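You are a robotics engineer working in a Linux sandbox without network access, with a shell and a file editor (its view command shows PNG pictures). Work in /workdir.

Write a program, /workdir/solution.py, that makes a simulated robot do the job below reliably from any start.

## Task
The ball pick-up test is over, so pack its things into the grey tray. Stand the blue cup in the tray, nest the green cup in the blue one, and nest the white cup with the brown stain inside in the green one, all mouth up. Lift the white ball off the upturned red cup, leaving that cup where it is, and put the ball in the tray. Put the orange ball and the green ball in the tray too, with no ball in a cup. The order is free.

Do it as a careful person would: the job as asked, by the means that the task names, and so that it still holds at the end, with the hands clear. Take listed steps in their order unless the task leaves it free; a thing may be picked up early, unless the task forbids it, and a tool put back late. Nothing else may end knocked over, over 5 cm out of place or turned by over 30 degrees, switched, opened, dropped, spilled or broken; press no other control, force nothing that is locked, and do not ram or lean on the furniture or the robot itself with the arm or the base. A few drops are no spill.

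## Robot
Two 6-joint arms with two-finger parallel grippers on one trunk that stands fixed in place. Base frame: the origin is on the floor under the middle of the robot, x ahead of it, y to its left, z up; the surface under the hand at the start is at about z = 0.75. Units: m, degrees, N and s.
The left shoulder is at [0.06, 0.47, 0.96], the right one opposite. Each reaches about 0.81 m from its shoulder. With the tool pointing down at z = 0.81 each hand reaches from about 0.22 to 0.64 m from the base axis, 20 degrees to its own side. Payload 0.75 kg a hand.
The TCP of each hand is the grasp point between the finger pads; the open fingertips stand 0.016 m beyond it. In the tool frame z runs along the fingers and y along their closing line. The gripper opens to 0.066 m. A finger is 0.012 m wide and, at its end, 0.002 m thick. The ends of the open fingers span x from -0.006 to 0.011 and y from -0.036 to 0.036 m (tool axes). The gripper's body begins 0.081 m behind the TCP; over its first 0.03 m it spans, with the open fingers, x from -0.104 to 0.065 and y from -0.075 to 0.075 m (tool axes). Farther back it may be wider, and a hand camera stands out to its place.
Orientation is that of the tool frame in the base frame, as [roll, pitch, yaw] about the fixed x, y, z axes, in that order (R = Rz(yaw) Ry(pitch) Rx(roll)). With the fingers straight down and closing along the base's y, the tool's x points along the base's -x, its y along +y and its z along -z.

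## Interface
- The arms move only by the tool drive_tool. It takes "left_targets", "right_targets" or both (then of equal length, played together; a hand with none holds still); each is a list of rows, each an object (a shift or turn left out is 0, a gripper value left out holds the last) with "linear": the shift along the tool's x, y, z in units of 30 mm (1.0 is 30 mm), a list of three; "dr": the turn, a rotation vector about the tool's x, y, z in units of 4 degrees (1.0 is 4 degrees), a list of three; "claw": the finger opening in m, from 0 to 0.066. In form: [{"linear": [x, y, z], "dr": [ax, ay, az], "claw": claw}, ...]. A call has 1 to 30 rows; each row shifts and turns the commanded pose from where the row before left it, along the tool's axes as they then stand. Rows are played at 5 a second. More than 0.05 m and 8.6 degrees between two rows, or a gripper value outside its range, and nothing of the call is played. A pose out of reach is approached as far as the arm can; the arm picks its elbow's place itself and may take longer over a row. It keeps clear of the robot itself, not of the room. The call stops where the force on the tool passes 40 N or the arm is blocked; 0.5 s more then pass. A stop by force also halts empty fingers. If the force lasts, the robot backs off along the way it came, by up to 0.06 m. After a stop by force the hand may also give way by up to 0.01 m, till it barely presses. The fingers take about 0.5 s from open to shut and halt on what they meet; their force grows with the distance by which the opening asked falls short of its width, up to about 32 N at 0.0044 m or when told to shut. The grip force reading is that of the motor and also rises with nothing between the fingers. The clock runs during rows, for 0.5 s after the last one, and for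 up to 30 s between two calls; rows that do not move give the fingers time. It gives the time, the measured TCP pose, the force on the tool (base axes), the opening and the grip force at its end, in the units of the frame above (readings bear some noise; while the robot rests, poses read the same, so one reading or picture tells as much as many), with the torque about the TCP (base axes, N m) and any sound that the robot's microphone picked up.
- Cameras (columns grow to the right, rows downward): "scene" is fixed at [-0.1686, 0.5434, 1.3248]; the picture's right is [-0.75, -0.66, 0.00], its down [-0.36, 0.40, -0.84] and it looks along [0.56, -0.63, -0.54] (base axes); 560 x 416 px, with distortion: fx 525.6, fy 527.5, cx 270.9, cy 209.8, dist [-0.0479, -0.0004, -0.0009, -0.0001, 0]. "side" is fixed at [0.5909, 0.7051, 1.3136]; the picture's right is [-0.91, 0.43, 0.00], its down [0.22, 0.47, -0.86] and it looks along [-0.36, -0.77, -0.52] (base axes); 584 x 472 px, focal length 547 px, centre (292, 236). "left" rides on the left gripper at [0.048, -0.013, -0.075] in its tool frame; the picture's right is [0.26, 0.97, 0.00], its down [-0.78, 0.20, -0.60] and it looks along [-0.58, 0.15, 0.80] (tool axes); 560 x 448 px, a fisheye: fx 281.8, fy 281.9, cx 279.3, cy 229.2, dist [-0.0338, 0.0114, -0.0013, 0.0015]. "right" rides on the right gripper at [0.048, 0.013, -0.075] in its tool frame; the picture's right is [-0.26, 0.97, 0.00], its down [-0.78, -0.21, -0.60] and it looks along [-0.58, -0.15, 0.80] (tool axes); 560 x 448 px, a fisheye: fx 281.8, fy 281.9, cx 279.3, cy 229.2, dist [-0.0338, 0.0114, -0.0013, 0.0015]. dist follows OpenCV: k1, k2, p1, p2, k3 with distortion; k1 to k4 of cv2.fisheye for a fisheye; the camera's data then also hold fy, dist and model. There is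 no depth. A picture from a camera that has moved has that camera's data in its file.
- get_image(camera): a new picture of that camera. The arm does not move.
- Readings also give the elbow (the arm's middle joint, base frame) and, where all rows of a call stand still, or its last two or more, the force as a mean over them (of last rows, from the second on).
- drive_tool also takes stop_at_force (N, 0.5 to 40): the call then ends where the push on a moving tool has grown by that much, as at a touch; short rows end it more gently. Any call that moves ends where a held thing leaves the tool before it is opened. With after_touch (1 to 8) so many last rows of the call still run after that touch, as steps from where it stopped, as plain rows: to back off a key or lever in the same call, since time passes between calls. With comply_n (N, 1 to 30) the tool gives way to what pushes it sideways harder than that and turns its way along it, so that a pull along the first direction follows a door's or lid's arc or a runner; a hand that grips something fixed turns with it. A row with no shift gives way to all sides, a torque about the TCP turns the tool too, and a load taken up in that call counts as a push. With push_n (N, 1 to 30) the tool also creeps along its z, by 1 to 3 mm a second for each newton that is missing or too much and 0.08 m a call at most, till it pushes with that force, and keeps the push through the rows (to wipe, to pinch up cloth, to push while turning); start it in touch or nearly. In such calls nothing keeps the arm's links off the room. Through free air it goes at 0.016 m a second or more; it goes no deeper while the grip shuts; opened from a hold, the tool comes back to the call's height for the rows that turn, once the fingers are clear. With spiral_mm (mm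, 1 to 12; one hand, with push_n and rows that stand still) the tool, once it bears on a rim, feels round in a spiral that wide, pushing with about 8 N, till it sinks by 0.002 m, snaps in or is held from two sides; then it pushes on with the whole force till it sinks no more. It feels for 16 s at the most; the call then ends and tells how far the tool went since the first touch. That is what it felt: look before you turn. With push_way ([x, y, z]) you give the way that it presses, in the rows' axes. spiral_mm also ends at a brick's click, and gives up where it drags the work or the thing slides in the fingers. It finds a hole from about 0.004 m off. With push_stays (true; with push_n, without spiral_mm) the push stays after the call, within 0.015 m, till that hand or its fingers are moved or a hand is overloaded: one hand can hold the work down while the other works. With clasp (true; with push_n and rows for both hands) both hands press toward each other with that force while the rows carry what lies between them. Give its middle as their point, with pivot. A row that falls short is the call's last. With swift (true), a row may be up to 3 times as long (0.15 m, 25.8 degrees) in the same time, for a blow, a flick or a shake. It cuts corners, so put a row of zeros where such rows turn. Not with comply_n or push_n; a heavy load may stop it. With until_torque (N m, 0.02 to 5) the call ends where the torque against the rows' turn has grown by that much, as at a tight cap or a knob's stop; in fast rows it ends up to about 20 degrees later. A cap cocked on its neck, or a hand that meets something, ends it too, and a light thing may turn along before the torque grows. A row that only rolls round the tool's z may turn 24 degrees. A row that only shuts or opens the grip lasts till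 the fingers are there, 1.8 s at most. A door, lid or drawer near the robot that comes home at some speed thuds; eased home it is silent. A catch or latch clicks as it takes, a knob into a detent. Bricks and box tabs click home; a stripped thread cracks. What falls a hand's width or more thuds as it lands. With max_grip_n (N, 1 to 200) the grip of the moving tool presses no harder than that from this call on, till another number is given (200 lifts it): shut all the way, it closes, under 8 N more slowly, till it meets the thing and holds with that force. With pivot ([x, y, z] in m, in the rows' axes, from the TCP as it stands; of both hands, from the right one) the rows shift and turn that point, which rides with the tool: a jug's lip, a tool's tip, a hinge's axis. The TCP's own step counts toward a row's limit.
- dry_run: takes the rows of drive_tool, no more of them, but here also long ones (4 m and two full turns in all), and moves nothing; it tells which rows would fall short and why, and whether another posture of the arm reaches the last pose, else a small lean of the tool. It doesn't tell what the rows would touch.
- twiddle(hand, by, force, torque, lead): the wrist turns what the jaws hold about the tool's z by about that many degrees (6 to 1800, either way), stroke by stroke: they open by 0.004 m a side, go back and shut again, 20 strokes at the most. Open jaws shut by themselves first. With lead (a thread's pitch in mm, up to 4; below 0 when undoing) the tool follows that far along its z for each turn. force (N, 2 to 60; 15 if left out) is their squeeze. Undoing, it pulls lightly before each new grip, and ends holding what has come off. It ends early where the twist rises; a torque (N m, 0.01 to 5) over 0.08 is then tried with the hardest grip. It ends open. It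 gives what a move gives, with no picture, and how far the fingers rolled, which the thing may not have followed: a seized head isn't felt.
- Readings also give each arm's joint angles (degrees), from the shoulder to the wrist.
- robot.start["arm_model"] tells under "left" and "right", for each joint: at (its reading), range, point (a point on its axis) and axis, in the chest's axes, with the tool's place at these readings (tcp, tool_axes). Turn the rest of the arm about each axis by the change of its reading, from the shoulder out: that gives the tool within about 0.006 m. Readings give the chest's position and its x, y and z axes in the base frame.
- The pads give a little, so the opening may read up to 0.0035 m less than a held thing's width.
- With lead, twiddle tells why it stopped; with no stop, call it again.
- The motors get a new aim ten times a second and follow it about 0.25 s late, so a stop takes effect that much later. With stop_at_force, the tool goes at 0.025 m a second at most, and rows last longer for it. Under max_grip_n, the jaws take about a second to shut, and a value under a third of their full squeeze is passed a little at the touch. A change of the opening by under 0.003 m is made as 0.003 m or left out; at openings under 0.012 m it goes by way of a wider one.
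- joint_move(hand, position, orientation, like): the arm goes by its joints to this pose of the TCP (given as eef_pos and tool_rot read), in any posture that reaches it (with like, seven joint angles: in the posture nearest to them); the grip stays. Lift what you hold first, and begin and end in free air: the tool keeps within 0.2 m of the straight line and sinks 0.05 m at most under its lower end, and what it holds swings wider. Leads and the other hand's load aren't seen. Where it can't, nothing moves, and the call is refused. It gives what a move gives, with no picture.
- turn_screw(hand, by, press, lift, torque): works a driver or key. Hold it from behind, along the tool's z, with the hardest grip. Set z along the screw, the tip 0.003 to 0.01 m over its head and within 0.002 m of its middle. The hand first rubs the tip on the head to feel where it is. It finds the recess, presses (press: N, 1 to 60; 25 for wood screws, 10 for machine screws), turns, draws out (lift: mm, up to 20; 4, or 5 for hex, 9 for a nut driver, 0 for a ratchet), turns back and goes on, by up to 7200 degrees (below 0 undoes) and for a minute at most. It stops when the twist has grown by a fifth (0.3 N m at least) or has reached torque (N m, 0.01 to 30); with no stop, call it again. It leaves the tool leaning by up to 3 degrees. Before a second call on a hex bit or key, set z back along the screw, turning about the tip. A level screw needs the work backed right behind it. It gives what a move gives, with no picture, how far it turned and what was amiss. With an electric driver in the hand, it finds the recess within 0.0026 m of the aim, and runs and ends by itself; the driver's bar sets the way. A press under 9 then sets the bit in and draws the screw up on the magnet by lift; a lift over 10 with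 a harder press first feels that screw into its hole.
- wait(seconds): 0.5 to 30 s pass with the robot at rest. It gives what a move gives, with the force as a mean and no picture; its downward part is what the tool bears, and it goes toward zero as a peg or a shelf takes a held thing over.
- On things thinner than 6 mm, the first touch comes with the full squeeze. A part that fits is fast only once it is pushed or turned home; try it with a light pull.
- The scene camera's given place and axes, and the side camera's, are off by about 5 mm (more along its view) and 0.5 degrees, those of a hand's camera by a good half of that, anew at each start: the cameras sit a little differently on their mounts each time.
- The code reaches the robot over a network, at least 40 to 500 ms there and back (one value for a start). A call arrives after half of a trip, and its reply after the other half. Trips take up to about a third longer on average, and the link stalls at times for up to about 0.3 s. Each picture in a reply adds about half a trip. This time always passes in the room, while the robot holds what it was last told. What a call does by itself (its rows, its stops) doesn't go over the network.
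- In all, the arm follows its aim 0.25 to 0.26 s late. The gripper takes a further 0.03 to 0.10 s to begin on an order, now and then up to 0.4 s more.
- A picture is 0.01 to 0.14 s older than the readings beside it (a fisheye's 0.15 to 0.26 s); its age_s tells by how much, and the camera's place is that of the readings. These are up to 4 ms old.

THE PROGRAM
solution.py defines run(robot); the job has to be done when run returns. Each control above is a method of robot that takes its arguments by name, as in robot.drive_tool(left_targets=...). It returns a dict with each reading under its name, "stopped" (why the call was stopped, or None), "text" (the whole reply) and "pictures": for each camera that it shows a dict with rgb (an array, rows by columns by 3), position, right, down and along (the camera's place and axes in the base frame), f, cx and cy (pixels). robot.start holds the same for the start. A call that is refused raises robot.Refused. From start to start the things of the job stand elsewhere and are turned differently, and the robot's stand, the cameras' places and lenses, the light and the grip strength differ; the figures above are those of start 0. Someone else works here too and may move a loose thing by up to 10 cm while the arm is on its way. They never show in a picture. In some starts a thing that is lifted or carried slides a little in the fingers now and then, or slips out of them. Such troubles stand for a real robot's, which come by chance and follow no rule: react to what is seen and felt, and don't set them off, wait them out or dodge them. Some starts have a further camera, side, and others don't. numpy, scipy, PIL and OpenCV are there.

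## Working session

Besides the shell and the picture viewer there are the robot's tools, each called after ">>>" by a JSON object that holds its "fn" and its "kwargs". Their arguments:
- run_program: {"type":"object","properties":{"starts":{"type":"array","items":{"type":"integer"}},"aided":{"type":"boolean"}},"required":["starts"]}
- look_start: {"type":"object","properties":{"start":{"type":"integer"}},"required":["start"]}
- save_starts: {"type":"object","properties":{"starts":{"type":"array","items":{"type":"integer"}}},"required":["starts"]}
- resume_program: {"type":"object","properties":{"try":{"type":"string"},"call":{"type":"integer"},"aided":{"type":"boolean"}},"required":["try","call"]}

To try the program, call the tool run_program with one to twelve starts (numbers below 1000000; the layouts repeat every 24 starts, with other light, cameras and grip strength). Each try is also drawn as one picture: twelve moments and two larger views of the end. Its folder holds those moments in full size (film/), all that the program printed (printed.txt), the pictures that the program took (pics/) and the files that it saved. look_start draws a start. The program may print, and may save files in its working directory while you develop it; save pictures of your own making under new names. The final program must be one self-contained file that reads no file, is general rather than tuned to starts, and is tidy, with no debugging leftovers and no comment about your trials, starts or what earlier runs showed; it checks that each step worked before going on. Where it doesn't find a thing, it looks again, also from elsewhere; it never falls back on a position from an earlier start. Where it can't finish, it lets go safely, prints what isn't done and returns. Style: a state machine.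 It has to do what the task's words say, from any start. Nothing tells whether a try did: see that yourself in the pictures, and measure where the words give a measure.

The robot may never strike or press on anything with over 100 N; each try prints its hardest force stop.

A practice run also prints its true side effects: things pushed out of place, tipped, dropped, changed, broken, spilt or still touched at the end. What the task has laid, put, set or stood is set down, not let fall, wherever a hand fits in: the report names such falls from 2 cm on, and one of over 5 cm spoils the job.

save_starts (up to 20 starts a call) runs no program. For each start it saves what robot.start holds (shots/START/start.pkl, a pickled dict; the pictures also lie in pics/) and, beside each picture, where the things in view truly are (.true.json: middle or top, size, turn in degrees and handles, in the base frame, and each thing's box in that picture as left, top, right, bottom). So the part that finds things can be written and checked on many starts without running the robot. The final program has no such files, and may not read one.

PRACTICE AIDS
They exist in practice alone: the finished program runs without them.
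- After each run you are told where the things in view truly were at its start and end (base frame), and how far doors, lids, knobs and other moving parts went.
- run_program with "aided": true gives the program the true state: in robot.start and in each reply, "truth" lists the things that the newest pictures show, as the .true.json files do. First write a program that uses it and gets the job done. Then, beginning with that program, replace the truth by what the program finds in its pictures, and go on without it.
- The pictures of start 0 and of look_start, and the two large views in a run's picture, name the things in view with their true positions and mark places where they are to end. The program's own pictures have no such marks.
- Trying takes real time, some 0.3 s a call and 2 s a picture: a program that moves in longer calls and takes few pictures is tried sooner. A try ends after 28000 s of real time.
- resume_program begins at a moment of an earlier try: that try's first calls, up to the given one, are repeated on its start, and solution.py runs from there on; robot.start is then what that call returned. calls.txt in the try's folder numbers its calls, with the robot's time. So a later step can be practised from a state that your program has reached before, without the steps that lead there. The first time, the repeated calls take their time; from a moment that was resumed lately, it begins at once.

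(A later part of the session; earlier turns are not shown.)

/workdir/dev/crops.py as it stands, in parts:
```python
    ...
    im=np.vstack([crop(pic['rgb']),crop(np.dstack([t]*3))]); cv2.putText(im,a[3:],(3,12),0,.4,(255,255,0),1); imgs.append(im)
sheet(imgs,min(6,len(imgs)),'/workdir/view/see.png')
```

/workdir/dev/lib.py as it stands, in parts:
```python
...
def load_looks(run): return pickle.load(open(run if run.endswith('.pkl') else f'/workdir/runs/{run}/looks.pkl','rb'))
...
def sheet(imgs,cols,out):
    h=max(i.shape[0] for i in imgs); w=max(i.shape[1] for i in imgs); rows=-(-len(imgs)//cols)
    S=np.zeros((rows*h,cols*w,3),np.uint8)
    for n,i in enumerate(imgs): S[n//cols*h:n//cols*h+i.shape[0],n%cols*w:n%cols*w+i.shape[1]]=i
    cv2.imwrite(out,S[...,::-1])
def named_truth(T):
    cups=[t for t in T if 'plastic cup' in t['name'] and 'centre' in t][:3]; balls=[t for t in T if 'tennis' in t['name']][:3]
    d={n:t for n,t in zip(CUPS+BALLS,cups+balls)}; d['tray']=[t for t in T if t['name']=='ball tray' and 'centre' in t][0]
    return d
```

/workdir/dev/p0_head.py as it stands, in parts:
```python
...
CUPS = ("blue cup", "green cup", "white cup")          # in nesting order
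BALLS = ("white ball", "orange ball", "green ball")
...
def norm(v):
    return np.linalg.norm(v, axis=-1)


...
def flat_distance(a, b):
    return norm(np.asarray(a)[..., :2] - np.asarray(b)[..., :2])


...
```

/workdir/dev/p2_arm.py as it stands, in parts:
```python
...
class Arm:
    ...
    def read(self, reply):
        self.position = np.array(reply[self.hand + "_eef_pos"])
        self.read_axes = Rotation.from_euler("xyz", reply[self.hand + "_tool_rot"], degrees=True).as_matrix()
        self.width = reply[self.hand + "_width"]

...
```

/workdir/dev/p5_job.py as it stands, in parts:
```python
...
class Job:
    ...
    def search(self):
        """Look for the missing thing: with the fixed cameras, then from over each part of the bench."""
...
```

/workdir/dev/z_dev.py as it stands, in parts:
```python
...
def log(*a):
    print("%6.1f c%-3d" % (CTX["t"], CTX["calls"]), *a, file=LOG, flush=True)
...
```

>>> {"fn": "run_program", "kwargs": {"starts": [4,6,8,9,12,17,18,23], "aided": true}}

```text
start 4: the program ran to its end; ended at 281 s after 145 calls; force stops 0; side effects: none; picture: runs/008_start4/film.png
truly, at the start (base frame, m): small plastic cup middle [0.342, 0.165, 0.772], turned 109.0 degrees; ball tray top [0.339, -0.104, 0.754], turned -17.0 degrees; small plastic cup middle [0.415, 0.316, 0.772], turned -67.0 degrees; stained plastic cup middle [0.229, 0.025, 0.772], turned -102.0 degrees; table tennis ball middle [0.587, -0.03, 0.816], turned -90.0 degrees; table tennis ball middle [0.487, -0.128, 0.77], turned 145.0 degrees; table tennis ball middle [0.334, -0.35, 0.77], turned -93.0 degrees; ball tray middle [0.339, -0.104, 0.764], turned -17.0 degrees; small plastic cup middle [0.587, -0.03, 0.774], turned -90.0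 degrees; barrel power plug middle [0.52, 0.197, 0.761], turned -124.0 degrees; barrel power jack middle [0.546, 0.179, 0.76], turned -124.0 degrees; taped wire joint middle [0.541, 0.146, 0.755], turned -104.0 degrees; yellow link wire middle [0.581, 0.056, 0.755]; red spare wire middle [0.58, 0.184, 0.759]; white return wire middle [0.589, 0.077, 0.754]; orange extension wire middle [0.584, 0.183, 0.76]
truly, at the end (base frame, m): small plastic cup middle [0.297, -0.063, 0.776], turned 150.0 degrees; ball tray top [0.34, -0.096, 0.754], turned -16.0 degrees; small plastic cup middle [0.297, -0.063, 0.783], turned -139.0 degrees; stained plastic cup middle [0.297, -0.063, 0.79], turned -51.0 degrees; table tennis ball middle [0.308, -0.118, 0.774], turned -56.0 degrees; table tennis ball middle [0.383, -0.113, 0.774], turned 93.0 degrees; table tennis ball middle [0.352, -0.087, 0.774], turned -169.0 degrees; ball tray middle [0.34, -0.096, 0.764], turned -16.0 degrees; bench scale tare button middle [0.474, -0.615, 0.769], slid to -0.0 (shut 0.0, open 0.002); bench power switch middle [0.525, 0.6, 0.781], turned to 10.0 degrees (shut -10.0, open 10.0); motor power adapter middle [0.597, 0.594, 0.799], turned -90.0 degrees; bench scale middle [0.56, -0.56, 0.759], turned -90.0 degrees; motor power cord middle [0.513, 0.392, 0.758]; cleaning cloth middle [0.3, -0.768, 0.753], its own corners [[0.192, -0.677, 0.756], [0.207, -0.875, 0.754], [0.406, -0.859, 0.753], [0.391, -0.66, 0.753]], 100% lying open; battery tester slider middle [0.508, -0.791, 0.779], slid to -0.0 (shut 0.0, open 0.012); battery tester middle [0.53, -0.76, 0.767], turned -90.0 degrees
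truly, parts that move: bench scale tare button slides from 0 (shut) to 2 (open) mm: -0 at the start, -0 to -0 on the way, -0 at the end; battery tester slider slides from 0 (shut) to 12 (open) mm: -0 at the start, -0 to -0 on the way, -0 at the end; bench power switch turns from -10 (shut) to 10 (open) degrees: 10 at the start, 10 to 10 on the way, 10 at the end; motor shaft turns from 0 (shut) to 360 (open) degrees: -0 at the start, -0 to -0 on the way, -0 at the end; tool box clasp turns from 0 (shut) to 80 (open) degrees: 0 at the start, 0 to 0 on the way, 0 at the end
Everything is packed.
t 281.3 real 488 cpu 36 pics 39 {'blue cup': 1, 'green cup': 1, 'white cup': 1, 'white ball': 1, 'orange ball': 1, 'green ball': 1}

start 6: the program ran to its end; ended at 252 s after 140 calls; force stops 0; side effects: none; picture: runs/008_start6/film.png
truly, at the start (base frame, m): small plastic cup middle [0.321, 0.123, 0.772], turned 144.0 degrees; ball tray top [0.365, -0.043, 0.754], turned 84.0 degrees; small plastic cup middle [0.36, 0.357, 0.772], turned 54.0 degrees; stained plastic cup middle [0.239, 0.211, 0.772], turned -37.0 degrees; table tennis ball middle [0.537, -0.03, 0.816], turned -90.0 degrees; table tennis ball middle [0.36, -0.252, 0.77], turned 138.0 degrees; table tennis ball middle [0.318, -0.405, 0.77], turned 2.0 degrees; ball tray middle [0.365, -0.043, 0.764], turned 84.0 degrees; small plastic cup middle [0.537, -0.03, 0.774], turned -90.0 degrees; barrel power plug middle [0.47, 0.197, 0.761], turned -124.0 degrees; barrel power jack middle [0.496, 0.179, 0.76], turned -124.0 degrees; taped wire joint middle [0.491, 0.146, 0.755], turned -104.0 degrees; yellow link wire middle [0.531, 0.056, 0.755]; red spare wire middle [0.53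, 0.184, 0.759]; orange extension wire middle [0.534, 0.183, 0.76]; white return wire middle [0.539, 0.077, 0.754]
truly, at the end (base frame, m): small plastic cup middle [0.388, 0.006, 0.776], turned 113.0 degrees; ball tray top [0.364, -0.043, 0.754], turned 84.0 degrees; small plastic cup middle [0.388, 0.005, 0.783], turned 23.0 degrees; stained plastic cup middle [0.388, 0.005, 0.789], turned -81.0 degrees; table tennis ball middle [0.344, -0.031, 0.774], turned -121.0 degrees; table tennis ball middle [0.376, -0.076, 0.774], turned 93.0 degrees; table tennis ball middle [0.339, -0.09, 0.774], turned -20.0 degrees; ball tray middle [0.364, -0.043, 0.764], turned 84.0 degrees; bench scale tare button middle [0.424, -0.615, 0.769], slid to -0.0 (shut 0.0, open 0.002); bench scale middle [0.51, -0.56, 0.759], turned -90.0 degrees; motor power cord middle [0.463, 0.392, 0.758]; battery tester slider middle [0.458, -0.791, 0.779], slid to -0.0 (shut 0.0, open 0.012); battery tester middle [0.48, -0.76, 0.767], turned -90.0 degrees; cleaning cloth middle [0.25, -0.768, 0.753], its own corners [[0.142, -0.677, 0.756], [0.157, -0.875, 0.754], [0.356, -0.859, 0.753], [0.341, -0.66, 0.753]], 100% lying open; battery middle [0.605, -0.721, 0.757], turned 84.0 degrees; computer power cord middle [0.636, 0.445, 0.762]
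truly, parts that move: bench scale tare button slides from 0 (shut) to 2 (open) mm: -0 at the start, -0 to -0 on the way, -0 at the end; battery tester slider slides from 0 (shut) to 12 (open) mm: -0 at the start, -0 to -0 on the way, -0 at the end; motor shaft turns from 0 (shut) to 360 (open) degrees: -0 at the start, -0 to -0 on the way, -0 at the end; bench power switch turns from -10 (shut) to 10 (open) degrees: 10 at the start, 10 to 10 on the way, 10 at the end; tool box clasp turns from 0 (shut) to 80 (open) degrees: 0 at the start, 0 to 0 on the way, 0 at the end
Everything is packed.
t 252.3 real 451 cpu 35 pics 37 {'blue cup': 1, 'green cup': 1, 'white cup': 1, 'white ball': 1, 'orange ball': 1, 'green ball': 1}

start 8: the program ran to its end; ended at 369 s after 194 calls; force stops 0; side effects: none; picture: runs/008_start8/film.png
truly, at the start (base frame, m): small plastic cup middle [0.357, 0.212, 0.772], turned -67.0 degrees; ball tray top [0.309, -0.051, 0.754], turned -170.0 degrees; small plastic cup middle [0.291, 0.346, 0.772], turned 110.0 degrees; stained plastic cup middle [0.202, 0.132, 0.772], turned 108.0 degrees; table tennis ball middle [0.587, 0.02, 0.816], turned -90.0 degrees; table tennis ball middle [0.651, -0.25, 0.77], turned 83.0 degrees; table tennis ball middle [0.429, -0.374, 0.77], turned 62.0 degrees; ball tray middle [0.309, -0.051, 0.764], turned -170.0 degrees; bench scale tare button middle [0.474, -0.565, 0.769], slid to -0.0 (shut 0.0, open 0.002); bench scale middle [0.56, -0.51, 0.759], turned -90.0 degrees; barrel power plug middle [0.52, 0.247, 0.761], turned -124.0 degrees; taped wire joint middle [0.541, 0.196, 0.755], turned -104.0 degrees; spare wire connector middle [0.543, 0.211, 0.753], turned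 -148.0 degrees; barrel power jack middle [0.546, 0.229, 0.76], turned -124.0 degrees; cleaning cloth middle [0.3, -0.718, 0.753], its own corners [[0.192, -0.627, 0.756], [0.207, -0.825, 0.754], [0.406, -0.809, 0.753], [0.391, -0.61, 0.753]], 100% lying open; battery tester middle [0.53, -0.71, 0.767], turned -90.0 degrees
truly, at the end (base frame, m): small plastic cup middle [0.351, -0.011, 0.776], turned -71.0 degrees; ball tray top [0.309, -0.051, 0.754], turned -170.0 degrees; small plastic cup middle [0.351, -0.011, 0.783], turned 80.0 degrees; stained plastic cup middle [0.351, -0.011, 0.789], turned 53.0 degrees; table tennis ball middle [0.347, -0.063, 0.774], turned -38.0 degrees; table tennis ball middle [0.26, -0.058, 0.774], turned 52.0 degrees; table tennis ball middle [0.297, -0.036, 0.774], turned 95.0 degrees; ball tray middle [0.309, -0.051, 0.764], turned -170.0 degrees; bench scale tare button middle [0.474, -0.565, 0.769], slid to -0.0 (shut 0.0, open 0.002); motor power adapter middle [0.597, 0.644, 0.799], turned -90.0 degrees; motor power cord middle [0.513, 0.442, 0.758]; bench scale middle [0.56, -0.51, 0.759], turned -90.0 degrees; battery tester slider middle [0.508, -0.741, 0.779], slid to -0.0 (shut 0.0, open 0.012); cleaning cloth middle [0.3, -0.718, 0.753], its own corners [[0.192, -0.627, 0.756], [0.207, -0.825, 0.754], [0.406, -0.809, 0.753], [0.391, -0.61, 0.753]], 100% lying open; battery tester middle [0.53, -0.71, 0.767], turned -90.0 degrees; computer power adapter middle [0.693, 0.644, 0.799], turned -90.0 degrees
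truly, parts that move: bench scale tare button slides from 0 (shut) to 2 (open) mm: -0 at the start, -0 to -0 on the way, -0 at the end; battery tester slider slides from 0 (shut) to 12 (open) mm: -0 at the start, -0 to -0 on the way, -0 at the end; bench power switch turns from -10 (shut) to 10 (open) degrees: 10 at the start, 10 to 10 on the way, 10 at the end; motor shaft turns from 0 (shut) to 360 (open) degrees: -0 at the start, -0 to -0 on the way, -0 at the end; tool box clasp turns from 0 (shut) to 80 (open) degrees: 0 at the start, 0 to 0 on the way, 0 at the end; tool box handle turns from 0 (shut) to 90 (open) degrees: -0 at the start, -0 to -0 on the way, -0 at the end; tool box lid turns from 0 (shut) to 100 (open) degrees: -0 at the start, -0 to -0 on the way, -0 at the end; top left parts cabinet drawer slides from 0 (shut) to 125 (open) mm: 0 at the start, 0 to 0 on the way, 0 at the end
Everything is packed.
t 368.8 real 685 cpu 49 pics 54 {'blue cup': 1, 'green cup': 1, 'white cup': 2, 'white ball': 1, 'orange ball': 1, 'green ball': 1}

start 9: the program ran to its end; ended at 271 s after 147 calls; force stops 0; side effects: none; picture: runs/008_start9/film.png
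truly, at the start (base frame, m): small plastic cup middle [0.343, 0.124, 0.772], turned 39.0 degrees; ball tray top [0.37, -0.159, 0.754], turned -52.0 degrees; small plastic cup middle [0.252, 0.146, 0.772], turned 167.0 degrees; stained plastic cup middle [0.341, 0.003, 0.772], turned 145.0 degrees; table tennis ball middle [0.587, -0.13, 0.816], turned -90.0 degrees; table tennis ball middle [0.556, -0.318, 0.77], turned 105.0 degrees; table tennis ball middle [0.372, -0.326, 0.77], turned 166.0 degrees; ball tray middle [0.37, -0.159, 0.764], turned -52.0 degrees; barrel power plug middle [0.52, 0.097, 0.761], turned -124.0 degrees; barrel power jack middle [0.546, 0.079, 0.76], turned -124.0 degrees; taped wire joint middle [0.541, 0.046, 0.755], turned -104.0 degrees; red spare wire middle [0.58, 0.084, 0.759]; orange extension wire middle [0.584, 0.083, 0.76]; brown extension wire middle [0.585, 0.081, 0.76]; motor power cord middle [0.513, 0.292, 0.758]; white return wire middle [0.589, -0.023, 0.754]
truly, at the end (base frame, m): small plastic cup middle [0.385, -0.213, 0.776], turned 58.0 degrees; ball tray top [0.37, -0.159, 0.754], turned -52.0 degrees; small plastic cup middle [0.385, -0.213, 0.783], turned 88.0 degrees; stained plastic cup middle [0.385, -0.213, 0.789], turned 124.0 degrees; table tennis ball middle [0.4, -0.158, 0.774], turned -78.0 degrees; table tennis ball middle [0.337, -0.148, 0.774], turned 122.0 degrees; table tennis ball middle [0.367, -0.111, 0.774], turned 177.0 degrees; ball tray middle [0.37, -0.159, 0.764], turned -52.0 degrees; bench power switch middle [0.525, 0.5, 0.781], turned to 10.0 degrees (shut -10.0, open 10.0); bench scale tare button middle [0.474, -0.715, 0.769], slid to -0.0 (shut 0.0, open 0.002); motor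 power adapter middle [0.597, 0.494, 0.799], turned -90.0 degrees; practice circuit board middle [0.54, 0.66, 0.758], turned -84.0 degrees; bench scale middle [0.56, -0.66, 0.759], turned -90.0 degrees; computer power adapter middle [0.693, 0.494, 0.799], turned -90.0 degrees; soldering iron middle [0.684, 0.745, 0.789], turned -90.0 degrees; motor power cord middle [0.513, 0.292, 0.758]
truly, parts that move: bench power switch turns from -10 (shut) to 10 (open) degrees: 10 at the start, 10 to 10 on the way, 10 at the end; motor shaft turns from 0 (shut) to 360 (open) degrees: -0 at the start, -0 to -0 on the way, -0 at the end; tool box clasp turns from 0 (shut) to 80 (open) degrees: 0 at the start, 0 to 0 on the way, 0 at the end; tool box handle turns from 0 (shut) to 90 (open) degrees: -0 at the start, -0 to -0 on the way, -0 at the end; tool box lid turns from 0 (shut) to 100 (open) degrees: -0 at the start, -0 to -0 on the way, -0 at the end; bench scale tare button slides from 0 (shut) to 2 (open) mm: -0 at the start, -0 to -0 on the way, -0 at the end
Everything is packed.
t 271.4 real 475 cpu 39 pics 39 {'blue cup': 1, 'green cup': 1, 'white cup': 1, 'white ball': 1, 'orange ball': 1, 'green ball': 1}

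start 12: the program ran to its end; ended at 302 s after 157 calls; force stops 0; side effects: none; picture: runs/008_start12/film.png
truly, at the start (base frame, m): small plastic cup middle [0.379, 0.028, 0.772], turned -92.0 degrees; ball tray top [0.418, -0.137, 0.754], turned -15.0 degrees; small plastic cup middle [0.407, 0.186, 0.772], turned 28.0 degrees; stained plastic cup middle [0.244, -0.012, 0.772], turned 126.0 degrees; table tennis ball middle [0.587, -0.13, 0.816], turned -90.0 degrees; table tennis ball middle [0.572, -0.322, 0.77], turned -22.0 degrees; table tennis ball middle [0.388, -0.333, 0.77], turned 30.0 degrees; ball tray middle [0.418, -0.137, 0.764], turned -15.0 degrees; barrel power plug middle [0.52, 0.097, 0.761], turned -124.0 degrees; barrel power jack middle [0.546, 0.079, 0.76], turned -124.0 degrees; taped wire joint middle [0.541, 0.046, 0.755], turned -104.0 degrees; red spare wire middle [0.58, 0.084, 0.759]; orange extension wire middle [0.584, 0.083, 0.76]; brown extension wire middle [0.585, 0.081, 0.76]; white return wire middle [0.589, -0.023, 0.754]; yellow link wire middle [0.581, -0.044, 0.755]
truly, at the end (base frame, m): small plastic cup middle [0.472, -0.126, 0.776], turned -125.0 degrees; ball tray top [0.418, -0.137, 0.754], turned -15.0 degrees; small plastic cup middle [0.472, -0.126, 0.783], turned -19.0 degrees; stained plastic cup middle [0.472, -0.126, 0.789], turned 145.0 degrees; table tennis ball middle [0.428, -0.158, 0.774], turned -63.0 degrees; table tennis ball middle [0.388, -0.112, 0.774], turned 25.0 degrees; table tennis ball middle [0.371, -0.152, 0.774], turned 83.0 degrees; ball tray middle [0.418, -0.137, 0.764], turned -15.0 degrees; bench power switch middle [0.525, 0.5, 0.781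], turned to 10.0 degrees (shut -10.0, open 10.0); bench scale tare button middle [0.474, -0.715, 0.769], slid to -0.0 (shut 0.0, open 0.002); motor power adapter middle [0.597, 0.494, 0.799], turned -90.0 degrees; practice circuit board middle [0.54, 0.66, 0.758], turned -84.0 degrees; bench scale middle [0.56, -0.66, 0.759], turned -90.0 degrees; computer power adapter middle [0.693, 0.494, 0.799], turned -90.0 degrees; soldering iron middle [0.684, 0.745, 0.789], turned -90.0 degrees; motor power cord middle [0.513, 0.292, 0.758]
truly, parts that move: bench power switch turns from -10 (shut) to 10 (open) degrees: 10 at the start, 10 to 10 on the way, 10 at the end; motor shaft turns from 0 (shut) to 360 (open) degrees: -0 at the start, -0 to -0 on the way, -0 at the end; tool box clasp turns from 0 (shut) to 80 (open) degrees: 0 at the start, 0 to 0 on the way, 0 at the end; tool box handle turns from 0 (shut) to 90 (open) degrees: -0 at the start, -0 to -0 on the way, -0 at the end; tool box lid turns from 0 (shut) to 100 (open) degrees: -0 at the start, -0 to -0 on the way, -0 at the end; bench scale tare button slides from 0 (shut) to 2 (open) mm: -0 at the start, -0 to -0 on the way, -0 at the end
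Everything is packed.
t 301.6 real 549 cpu 41 pics 43 {'blue cup': 1, 'green cup': 2, 'white cup': 1, 'white ball': 1, 'orange ball': 1, 'green ball': 1}

start 17: the program ran to its end; ended at 437 s after 200 calls; force stops 0; side effects: none; picture: runs/008_start17/film.png
truly, at the start (base frame, m): small plastic cup middle [0.349, 0.289, 0.772], turned -4.0 degrees; ball tray top [0.45, 0.11, 0.754], turned 65.0 degrees; small plastic cup middle [0.393, 0.374, 0.772], turned 157.0 degrees; stained plastic cup middle [0.236, 0.221, 0.772], turned 77.0 degrees; table tennis ball middle [0.637, 0.12, 0.816], turned -90.0 degrees; table tennis ball middle [0.64, -0.205, 0.77], turned -30.0 degrees; table tennis ball middle [0.419, -0.22, 0.77], turned 130.0 degrees; ball tray middle [0.45, 0.11, 0.764], turned 65.0 degrees; barrel power plug middle [0.57, 0.347, 0.761], turned -124.0 degrees; barrel power jack middle [0.596, 0.329, 0.76], turned -124.0 degrees; taped wire joint middle [0.591, 0.296, 0.755], turned -104.0 degrees; red spare wire middle [0.63, 0.334, 0.759]; orange extension wire middle [0.634, 0.333, 0.76]; brown extension wire middle [0.635, 0.331, 0.76]; small plastic cup middle [0.637, 0.12, 0.774], turned -90.0 degrees; white return wire middle [0.639, 0.227, 0.754]
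truly, at the end (base frame, m): small plastic cup middle [0.47, 0.161, 0.776], turned -69.0 degrees; ball tray top [0.451, 0.11, 0.754], turned 65.0 degrees; small plastic cup middle [0.47, 0.161, 0.783], turned 137.0 degrees; stained plastic cup middle [0.47, 0.161, 0.789], turned 33.0 degrees; table tennis ball middle [0.419, 0.088, 0.774], turned -95.0 degrees; table tennis ball middle [0.456, 0.103, 0.774], turned 63.0 degrees; table tennis ball middle [0.443, 0.053, 0.774], turned 72.0 degrees; ball tray middle [0.451, 0.11, 0.764], turned 65.0 degrees; cleaning cloth middle [0.35, -0.618, 0.753], its own corners [[0.242, -0.527, 0.756], [0.257, -0.725, 0.754], [0.456, -0.709, 0.753], [0.441, -0.51, 0.753]], 100% lying open; bench scale tare button middle [0.524, -0.465, 0.769], slid to -0.0 (shut 0.0, open 0.002); battery tester slider middle [0.558, -0.641, 0.779], slid to -0.0 (shut 0.0, open 0.012); motor power cord middle [0.563, 0.542, 0.758]; battery tester middle [0.58, -0.61, 0.767], turned -90.0 degrees; bench power switch middle [0.575, 0.75, 0.781], turned to 10.0 degrees (shut -10.0, open 10.0); bench scale middle [0.61, -0.41, 0.759], turned -90.0 degrees; motor power adapter middle [0.647, 0.744, 0.799], turned -90.0 degrees
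truly, parts that move: bench scale tare button slides from 0 (shut) to 2 (open) mm: -0 at the start, -0 to -0 on the way, -0 at the end; battery tester slider slides from 0 (shut) to 12 (open) mm: -0 at the start, -0 to -0 on the way, -0 at the end; motor shaft turns from 0 (shut) to 360 (open) degrees: -0 at the start, -0 to -0 on the way, -0 at the end; bench power switch turns from -10 (shut) to 10 (open) degrees: 10 at the start, 10 to 10 on the way, 10 at the end; tool box clasp turns from 0 (shut) to 80 (open) degrees: 0 at the start, 0 to 0 on the way, 0 at the end; tool box handle turns from 0 (shut) to 90 (open) degrees: -0 at the start, -0 to -0 on the way, -0 at the end; tool box lid turns from 0 (shut) to 100 (open) degrees: -0 at the start, -0 to -0 on the way, -0 at the end; second left parts cabinet drawer slides from 0 (shut) to 125 (open) mm: 0 at the start, 0 to 0 on the way, 0 at the end
Everything is packed.
t 436.7 real 747 cpu 63 pics 54 {'blue cup': 1, 'green cup': 1, 'white cup': 1, 'white ball': 3, 'orange ball': 2, 'green ball': 2}

start 18: the program ran to its end; ended at 292 s after 160 calls; force stops 0; side effects: none; picture: runs/008_start18/film.png
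truly, at the start (base frame, m): small plastic cup middle [0.449, 0.007, 0.772], turned 55.0 degrees; ball tray top [0.477, -0.157, 0.754], turned -106.0 degrees; small plastic cup middle [0.385, 0.283, 0.772], turned 31.0 degrees; stained plastic cup middle [0.238, -0.039, 0.772], turned -176.0 degrees; table tennis ball middle [0.637, -0.08, 0.816], turned -90.0 degrees; table tennis ball middle [0.609, -0.269, 0.77], turned 80.0 degrees; table tennis ball middle [0.402, -0.471, 0.77], turned -98.0 degrees; ball tray middle [0.477, -0.157, 0.764], turned -106.0 degrees; small plastic cup middle [0.637, -0.08, 0.774], turned -90.0 degrees; barrel power plug middle [0.57, 0.147, 0.761], turned -124.0 degrees; tool box clasp middle [0.791, -0.391, 0.825], turned to 0.0 degrees (shut 0.0, open 80.0); taped wire joint middle [0.591, 0.096, 0.755], turned -104.0 degrees; barrel power jack middle [0.596, 0.129, 0.76], turned -124.0 degrees; yellow link wire middle [0.631, 0.006, 0.755]
truly, at the end (base frame, m): small plastic cup middle [0.484, -0.213, 0.776], turned 35.0 degrees; ball tray top [0.479, -0.159, 0.754], turned -106.0 degrees; small plastic cup middle [0.484, -0.213, 0.783], turned -30.0 degrees; stained plastic cup middle [0.484, -0.213, 0.789], turned -153.0 degrees; table tennis ball middle [0.449, -0.172, 0.774], turned -140.0 degrees; table tennis ball middle [0.492, -0.112, 0.774], turned 115.0 degrees; table tennis ball middle [0.495, -0.163, 0.774], turned -105.0 degrees; ball tray middle [0.479, -0.159, 0.764], turned -106.0 degrees; bench scale tare button middle [0.524, -0.665, 0.769], slid to -0.0 (shut 0.0, open 0.002); bench scale middle [0.61, -0.61, 0.759], turned -90.0 degrees; cleaning cloth middle [0.35, -0.818, 0.753], its own corners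 [[0.242, -0.727, 0.756], [0.257, -0.925, 0.754], [0.456, -0.909, 0.753], [0.441, -0.71, 0.753]], 100% lying open; motor power cord middle [0.563, 0.342, 0.758]; battery tester slider middle [0.558, -0.841, 0.779], slid to -0.0 (shut 0.0, open 0.012); battery tester middle [0.58, -0.81, 0.767], turned -90.0 degrees
truly, parts that move: tool box clasp turns from 0 (shut) to 80 (open) degrees: 0 at the start, 0 to 0 on the way, 0 at the end; battery tester slider slides from 0 (shut) to 12 (open) mm: -0 at the start, -0 to -0 on the way, -0 at the end; bench power switch turns from -10 (shut) to 10 (open) degrees: 10 at the start, 10 to 10 on the way, 10 at the end; motor shaft turns from 0 (shut) to 360 (open) degrees: -0 at the start, -0 to -0 on the way, -0 at the end; tool box handle turns from 0 (shut) to 90 (open) degrees: -0 at the start, -0 to -0 on the way, -0 at the end; tool box lid turns from 0 (shut) to 100 (open) degrees: -0 at the start, -0 to -0 on the way, -0 at the end; bench scale tare button slides from 0 (shut) to 2 (open) mm: -0 at the start, -0 to -0 on the way, -0 at the end
Everything is packed.
t 291.9 real 536 cpu 38 pics 44 {'blue cup': 1, 'green cup': 2, 'white cup': 1, 'white ball': 1, 'orange ball': 1, 'green ball': 1}

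start 23: the program ran to its end; ended at 396 s after 210 calls; force stops 0; side effects: none; picture: runs/008_start23/film.png
truly, at the start (base frame, m): small plastic cup middle [0.31, -0.038, 0.772], turned 1.0 degrees; ball tray top [0.34, -0.234, 0.754], turned -172.0 degrees; small plastic cup middle [0.29, 0.208, 0.772], turned 133.0 degrees; stained plastic cup middle [0.202, -0.019, 0.772], turned -119.0 degrees; table tennis ball middle [0.587, -0.13, 0.816], turned -90.0 degrees; table tennis ball middle [0.634, -0.31, 0.77], turned 148.0 degrees; table tennis ball middle [0.35, -0.343, 0.77], turned 4.0 degrees; ball tray middle [0.34, -0.234, 0.764], turned -172.0 degrees; bench scale tare button middle [0.474, -0.715, 0.769], slid to -0.0 (shut 0.0, open 0.002); bench scale middle [0.56, -0.66, 0.759], turned -90.0 degrees; barrel power plug middle [0.52, 0.097, 0.761], turned -124.0 degrees; taped wire joint middle [0.541, 0.046, 0.755], turned -104.0 degrees; spare wire connector middle [0.543, 0.061, 0.753], turned -148.0 degrees; barrel power jack middle [0.546, 0.079, 0.76], turned -124.0 degrees; tool box clasp middle [0.741, -0.441, 0.825], turned to 0.0 degrees (shut 0.0, open 80.0); red spare wire middle [0.58, 0.084, 0.759]
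truly, at the end (base frame, m): small plastic cup middle [0.394, -0.2, 0.776], turned -5.0 degrees; ball tray top [0.34, -0.234, 0.754], turned -172.0 degrees; small plastic cup middle [0.394, -0.2, 0.783], turned 87.0 degrees; stained plastic cup middle [0.394, -0.2, 0.789], turned -79.0 degrees; table tennis ball middle [0.368, -0.25, 0.774], turned -41.0 degrees; table tennis ball middle [0.293, -0.251, 0.774], turned 158.0 degrees; table tennis ball middle [0.322, -0.22, 0.774], turned -6.0 degrees; ball tray middle [0.34, -0.234, 0.764], turned -172.0 degrees; bench power switch middle [0.525, 0.5, 0.781], turned to 10.0 degrees (shut -10.0, open 10.0); motor power adapter middle [0.597, 0.494, 0.799], turned -90.0 degrees; bench scale tare button middle [0.474, -0.715, 0.769], slid to -0.0 (shut 0.0, open 0.002); practice circuit board middle [0.54, 0.66, 0.758], turned -84.0 degrees; bench scale middle [0.56, -0.66, 0.759], turned -90.0 degrees; computer power adapter middle [0.693, 0.494, 0.799], turned -90.0 degrees; soldering iron middle [0.684, 0.745, 0.789], turned -90.0 degrees; motor power cord middle [0.513, 0.292, 0.758]
truly, parts that move: bench scale tare button slides from 0 (shut) to 2 (open) mm: -0 at the start, -0 to -0 on the way, -0 at the end; tool box clasp turns from 0 (shut) to 80 (open) degrees: 0 at the start, 0 to 0 on the way, 0 at the end; bench power switch turns from -10 (shut) to 10 (open) degrees: 10 at the start, 10 to 10 on the way, 10 at the end; motor shaft turns from 0 (shut) to 360 (open) degrees: -0 at the start, -0 to -0 on the way, -0 at the end; tool box handle turns from 0 (shut) to 90 (open) degrees: -0 at the start, -0 to -0 on the way, -0 at the end; tool box lid turns from 0 (shut) to 100 (open) degrees: -0 at the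 start, -0 to -0 on the way, -0 at the end
Everything is packed.
t 396.2 real 742 cpu 56 pics 59 {'blue cup': 1, 'green cup': 2, 'white cup': 2, 'white ball': 1, 'orange ball': 1, 'green ball': 1}
```

```bash
cd /workdir && cat > dev/audit.py <<'E'
"""Compact audit of runs: state sequence, anomalies, true moves of things."""
exec(open('/workdir/dev/lib.py').read())
import os,re
AB={'BEGIN':'','CHOOSE':'','SEARCH':'SEARCH','APPROACH':'a','GRIP':'g','CARRY':'c','SET_DOWN':'s','CHECK':'k','RECOVER':'RECOVER','INSPECT':'i','FINISH':'f'}
for a in sys.argv[1:]:
  for d in sorted(glob.glob('/workdir/runs/'+a)):
    run=os.path.basename(d)
    if not os.path.exists(d+'/log.txt'): continue
    seq=[]; last=None; notes=[]; F=0
    for line in open(d+'/log.txt'):
        m=re.match(r'\s*([\d.]+) c(\d+)\s+([A-Z_]{4,}) (\w+ \w+|None)? ?(\w+)? ?(relay)?',line)
        if m and m[3] not in ('STOPPED','TEXT','REFUSED'):
            if m[3]=='APPROACH': seq.append(' %s%s/%s%s:'%(m[4][0].upper(),m[4].split()[-1][0],m[5][0],'*' if m[6] else ''))
            s=AB.get(m[3],m[3]); seq.append(s if len(s)<2 else '<%s c%s>'%(s,m[2]))
        elif re.search('STOPPED|TEXT|REFUSED|Traceback|Error',line): notes.append(line.strip()[:230])
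        m=re.search(r' F(\d+)$',line.strip())
        if m: F=max(F,int(m[1]))
    print(run,'Fmax',F,''.join(seq))
    for n in notes[:6]: print('     ',n)
    Ls=load_looks(run); prev=None; out=[]
    for i,L in enumerate(Ls):
        if not L['truth']: continue
        T=named_truth(L['truth'])
        if prev is not None:
            for n,t in T.items():
                dv=(np.array(t['centre'])-prev[0][n]['centre'])*1000
                held=(L['hold'] is not None and L['name']==n) or (prev[1]['hold'] is not None and prev[1]['name']==n)
                tray=T['tray']['centre']
                intray=n!='tray' and flat_distance(t['centre'],tray)<.09 and flat_distance(prev[0][n]['centre'],tray)<.09
                if not held and norm(dv)>2.5 and not (intray and (n in BALLS or norm(dv)<15)): out.append('#%d %s(%s) %s moved %s'%(i,L['state'],L['name'],n,dv.round().astype(int)))
                if n in CUPS and abs(t['tilt']-prev[0][n]['tilt'])>7: out.append('#%d %s %s tilt %d'%(i,L['state'],n,t['tilt']))
        prev=T,L
    for o in out[:12]: print('     ',o)
E
python3 dev/audit.py '007*' '008*'
```

```text
007_start0 Fmax 33  Bc/l:agcsk Gc/l:agcsk Wc/l:agcsk Wb/l:agcsk<SEARCH c87> Ob/r:agcsk Gb/r:agcskif
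007_start1 Fmax 31  Bc/l:agcsk Gc/l:agcsk Wc/r:agcsk Wb/r:agcsk<SEARCH c89> Ob/r:agcsk Gb/r:agcskif
007_start2 Fmax 32  Bc/l:agcsk Gc/l:agcsk Wc/l:agcsk Wb/l:agcsk Ob/r:agcscsk Gb/r:agccski<SEARCH c151><SEARCH c175><SEARCH c199>if
      #33 check(orange ball) tray moved [ 7 -2  0]
      #42 check(green ball) tray moved [-4  0  0]
007_start3 Fmax 33  Bc/l:agcsk Gc/l:agcsk Wc/l:a<SEARCH c46> Wc/l:a<SEARCH c53> Wc/l:a<SEARCH c60> Wc/l:a<SEARCH c67> Wb/l:agcsk Ob/r:agcscsk Gb/r:agcskif
008_start12 Fmax 23  Bc/r:agcsk Gc/l*:agcsk Gc/r:agcsk Wc/r:agcsk Wb/r:agcsk Ob/r:agcsk Gb/r:agcskif
008_start17 Fmax 34  Bc/l:agcsk Gc/l:agcsk Wc/l:agcsk Wb/l:agcsk Ob/r*:agcsk Wb/l:a Ob/l:agcsk Gb/r*:agcsk Wb/l:a Gb/l:agcskif
008_start18 Fmax 27  Bc/r:agcsk Gc/l*:agcsk Gc/r:agcsk Wc/r:agcsk Wb/r:agcsk Ob/r:agcsk Gb/r:agcskif
      #42 check(green ball) tray moved [ 2 -2  0]
008_start23 Fmax 32  Bc/r:agcsk Gc/l*:agcsk Gc/r:agcsk Wc/r:agcscscscscscsk Wc/r:agcsk Wb/r:agcsk Ob/r:agcsk Gb/r:agcskif
      #4 set_down blue cup tilt 9
      #5 check blue cup tilt 0
008_start4 Fmax 32  Bc/l:agcsk Gc/l:agcsk Wc/r:agcsk Wb/r:agcsk Ob/r:agcsk Gb/r:agcscskif
      #29 check(orange ball) tray moved [1 8 0]
008_start6 Fmax 32  Bc/l:agcsk Gc/l:agcsk Wc/l:agcsk Wb/r:agcsk Ob/r:agcsk Gb/r:agcskif
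008_start8 Fmax 31  Bc/l:agcsk Gc/l:agcsk Wc/l:agcscscscscscsk Wc/r:agcsk Wb/r:agcsk Ob/r:agcsk Gb/r:agcskif
008_start9 Fmax 30  Bc/r:agcsk Gc/r:agcsk Wc/r:agcsk Wb/r:agcscsk Ob/r:agcsk Gb/r:agcskif
```

```bash
cd /workdir && sed -n '/GRIP blue cup/,/CHOOSE/p' runs/008_start23/log.txt | cut -c1-165 | head -40; sed -n '/CARRY white cup/,+28p' runs/008_start23/log.txt | cut -c1-165 | head -30; sed -n '/CARRY orange ball/,/CHOOSE/p' runs/008_start4/log.txt | cut -c1-165
```

```text
  14.2 c4   GRIP blue cup right  (0.313 -0.034 0.796 y60 l-5) 
  18.1 c5     move right (0.313 -0.034 0.851 y60 l-5) err [-0.7 -0.9 0.2] ways -++- w66.0 F6
  19.6 c6     move right (0.313 -0.034 0.826 y60 l-5) err [0.2 -0.7 0.1] ways -++- w66.0 F7
  19.6 c7     picture #1 right
  19.6 c7       near blue cup [311.6 -38.2 794.4] s1.00/1.00 tilt2.2 off[1.6 -0.2 1.2] moved[0.7 -1.3 0.8] tool[0.8 -0.7 32.2]
  21.5 c8     move right (0.313 -0.035 0.797 y60 l-5) err [1.2 -0.6 0.4] ways -++- w66.0 F7
  21.5 c9     picture #2 right
  21.5 c9       near blue cup [310.8 -38.0 793.9] s0.85/0.85 tilt1.7 off[0.8 -0.0 0.7] moved[-0.7 0.1 -0.5] tool[3.3 2.0 3.9]
  24.4 c10    shut w45.3 4.9
  26.4 c11    move right (0.312 -0.035 0.827 y60 l-5) err [-0.3 1.9 -2.1] ways +--+ w45.3 F9
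  26.4 c11  CARRY blue cup right  (0.312 -0.035 0.797 y60 l-5) 
  31.4 c12    move right (0.389 -0.233 0.859 y51 l-5) err [-3.1 1.8 5.3] ways --+- w45.3 F18
  31.4 c13    picture #3 right
  31.4 c13      near blue cup [384.7 -233.5 860.2] s0.61/0.61 tilt8.2 off[1.7 -0.5 -3.0] moved[1.4 0.2 -0.8] tool[2.1 -1.0 4.6]
  31.4 c13      seen tray [343.4 -237.6 747.9] s1.00/0.41 tilt1.5 off[3.4 -3.6 -2.1]
  31.4 c13      seen green ball [358.4 -347.3 769.7] s1.00/0.68 off[8.4 -4.3 -0.3]
  31.4 c13      seen white ball [581.1 -121.6 816.8] s1.00/1.00 off[-5.9 8.4 0.8]
  34.8 c14    move right (0.389 -0.205 0.860 y54 l3) err [0.6 -2.2 -1.5] ways +-+- w45.3 F17
  34.8 c14  SET_DOWN blue cup right  (0.389 -0.205 0.802 y54 l3) 
  36.5 c15    move right (0.389 -0.205 0.838 y54 l3) err [0.7 1.1 1.9] ways +++- w45.3 F6
  36.5 c16    picture #4 right
  36.5 c16      near blue cup [389.4 -205.2 835.3] s0.61/0.61 tilt1.5 off[-1.6 -2.2 -2.9] moved[-0.4 0.4 -0.3] tool[2.1 -0.4 4.9]
  39.3 c17    move right (0.390 -0.205 0.804 y54 l3) err [-0.1 1.0 0.2] ways -++- w45.3 F6
  40.8 c18  CHECK blue cup right  (0.390 -0.205 0.803 y54 l3) 
  42.9 c19    move right (0.390 -0.205 0.863 y54 l3) err [1.6 0.3 -1.6] ways ---+ w66.0 F10
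  45.4 c21    move right (0.390 -0.205 0.888 y54 l3) err [-1.3 1.6 0.7] ways +--+ w66.0 F10
  47.1 c22    move right (0.360 -0.247 0.898 y54 l5) err [-1.2 -1.6 0.8] ways --+- w66.0 F17
  47.1 c23    picture #5 right
  47.1 c23      seen tray [341.7 -238.6 748.0] s0.82/0.68 tilt3.0 off[1.7 -4.6 -2.0]
  47.1 c23      seen blue cup [392.9 -200.6 797.6] s1.00/1.00 tilt1.1 off[-1.1 -0.6 0.4]
  47.1 c23      seen green ball [357.8 -346.6 770.1] s1.00/1.00 off[7.8 -3.6 0.1]
  47.1 c23      seen white ball [579.0 -121.9 817.4] s1.00/1.00 off[-8.0 8.1 1.4]
  47.1 c23  CHOOSE blue cup right  (0.390 -0.205 0.803 y54 l3) ['blue cup']
 157.3 c79  CARRY white cup right  (0.209 -0.019 0.795 y-2 l-10) 
 163.3 c80    move right (0.398 -0.197 0.873 y39 l-10) err [0.1 3.8 5.9] ways -+-+ w46.2 F18
 163.3 c81    picture #21 right
 163.3 c81      near white cup [392.8 -198.2 878.5] s0.81/0.81 tilt1.6 off[1.8 -1.2 -0.7] moved[-2.4 -2.4 2.4] tool[7.5 -0.3 1.4]
 163.3 c81      seen tray [344.4 -238.1 749.1] s1.00/0.36 tilt0.8 off[4.4 -4.1 -0.9]
 163.3 c81      seen green ball [360.0 -347.8 769.7] s1.00/1.00 off[10.0 -4.8 -0.3]
 163.3 c81      seen white ball [583.5 -122.3 817.9] s1.00/1.00 off[-3.5 7.7 1.9]
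 163.3 c81  SET_DOWN white cup right  (0.402 -0.195 0.819 y39 l-10) 
 166.0 c82    move right (0.402 -0.195 0.855 y39 l-10) err [-0.7 -2.0 1.0] ways -++- w46.2 F5
 166.0 c83    picture #22 right
 166.0 c83      near white cup [395.5 -202.1 855.7] s0.81/0.81 tilt0.9 off[1.5 -1.1 -0.5] moved[-0.0 0.3 -0.6] tool[7.2 -0.1 1.9]
 166.0 c83      near none
 166.0 c83  CARRY white cup right  (0.402 -0.195 0.819 y39 l-10) 
 168.5 c84    move right (0.402 -0.196 0.871 y39 l-10) err [1.1 0.9 -2.0] ways +--- w46.2 F11
 168.5 c85    picture #23 right
 168.5 c85      near white cup [397.0 -199.9 868.6] s0.81/0.81 tilt1.6 off[1.0 -0.9 -0.6] moved[-0.3 -0.4 0.4] tool[7.7 -0.2 1.6]
 168.5 c85      seen tray [344.1 -238.1 748.6] s1.00/0.39 tilt0.7 off[4.1 -4.1 -1.4]
 168.5 c85      seen green ball [359.5 -347.8 769.6] s1.00/1.00 off[9.5 -4.8 -0.4]
 168.5 c85      seen white ball [583.0 -122.4 817.6] s1.00/1.00 off[-4.0 7.6 1.6]
 168.5 c85  SET_DOWN white cup right  (0.402 -0.196 0.819 y39 l-10) 
 171.0 c86    move right (0.402 -0.196 0.855 y39 l-10) err [-2.0 -0.5 1.1] ways +++- w46.2 F6
 171.0 c87    picture #24 right
 171.0 c87      near white cup [394.3 -201.1 856.0] s0.81/0.81 tilt1.1 off[1.3 -1.1 -0.2] moved[0.2 0.1 -0.3] tool[7.5 -0.2 1.8]
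 171.0 c87      near none
 171.0 c87  CARRY white cup right  (0.402 -0.196 0.819 y39 l-10) 
 173.5 c88    move right (0.402 -0.196 0.871 y39 l-10) err [0.9 0.2 -4.8] ways -+-+ w46.2 F14
 173.5 c89    picture #25 right
 173.5 c89      near white cup [397.0 -200.4 865.7] s0.79/0.79 tilt1.3 off[1.0 -1.4 -0.5] moved[0.0 0.0 0.3] tool[7.5 -0.2 1.5]
 173.5 c89      seen tray [344.6 -238.1 748.5] s1.00/0.39 tilt1.2 off[4.6 -4.1 -1.5]
 177.2 c92  CARRY white cup right  (0.403 -0.196 0.819 y39 l-10) 
 197.1 c104 CARRY orange ball right  (0.486 -0.120 0.773 y54 l0) 
 201.9 c105   move right (0.384 -0.115 0.832 y3 l-15) err [-2.2 -1.7 -1.0] ways +-+- w33.0 F23
 201.9 c106   picture #27 right
 201.9 c106     near orange ball [379.8 -117.1 833.8] s1.00/0.50 off[-2.2 4.9 -3.2] moved[2.1 -0.1 2.8] tool[2.2 -0.2 -1.9]
 201.9 c106     seen tray [334.9 -96.2 747.7] s0.91/0.26 tilt0.8 off[-4.1 7.8 -2.3]
 201.9 c106     seen white cup [295.3 -58.3 806.7] s1.00/0.40 tilt3.0 off[-1.7 8.7 2.5]
 201.9 c106     seen white ball [305.1 -113.7 772.5] s1.00/1.00 off[-1.9 7.3 -1.5]
 201.9 c106 SET_DOWN orange ball right  (0.384 -0.110 0.772 y3 l0) 
 205.1 c107   move right (0.384 -0.110 0.808 y3 l0) err [-1.5 0.3 -1.0] ways +-+- w33.0 F20
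 205.1 c108   picture #28 right
 205.1 c108     near orange ball [380.1 -111.0 809.5] s1.00/0.50 off[-1.9 5.0 -0.5] moved[0.1 -0.7 0.6] tool[2.2 -0.9 -2.4]
 207.8 c109   move right (0.383 -0.109 0.773 y3 l0) err [-1.3 -1.2 -2.1] ways +++- w33.0 F12
 209.1 c110 CHECK orange ball right  (0.383 -0.109 0.772 y3 l0) 
 211.6 c111   move right (0.383 -0.109 0.832 y3 l0) err [2.5 2.7 1.4] ways +--+ w49.8 F10
 214.2 c113   move right (0.383 -0.109 0.857 y3 l0) err [-1.2 -0.6 -3.2] ways +--+ w66.0 F8
 215.9 c114   move right (0.331 -0.113 0.874 y3 l0) err [1.5 -3.1 -0.5] ways +-+- w66.0 F19
 215.9 c115   picture #29 right
 215.9 c115     seen tray [337.1 -87.7 749.0] s0.94/0.36 tilt1.0 off[-2.9 8.3 -1.0]
 215.9 c115     seen white cup [294.9 -55.0 812.5] s1.00/1.00 tilt1.5 off[-2.1 8.0 2.3]
 215.9 c115     seen orange ball [379.6 -106.8 773.6] s1.00/1.00 off[-3.4 6.2 -0.4]
 215.9 c115     seen white ball [304.2 -109.8 774.9] s0.98/0.98 off[-3.8 8.2 0.9]
 215.9 c115 CHOOSE orange ball right  (0.383 -0.109 0.772 y3 l0) ['blue cup', 'green cup', 'white cup']
```

```bash
cd /workdir && cat > dev/t.py <<'E'
exec(open('/workdir/dev/lib.py').read())
imgs=[]
for run,i in (('008_start23',3),('008_start23',4),('008_start23',22),('008_start4',27),('008_start4',28),('008_start4',29)):
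    L=load_looks(run)[i]; img=cv2.imdecode(L['pic']['rgb'],1); cv2.putText(img,f"{run} #{i} {L['state']} {L['name']}",(5,15),0,.5,(255,255,0),1); imgs.append(img)
sheet(imgs,3,'view/see.png')
E
python3 dev/t.py
```

```text
(no output)
```

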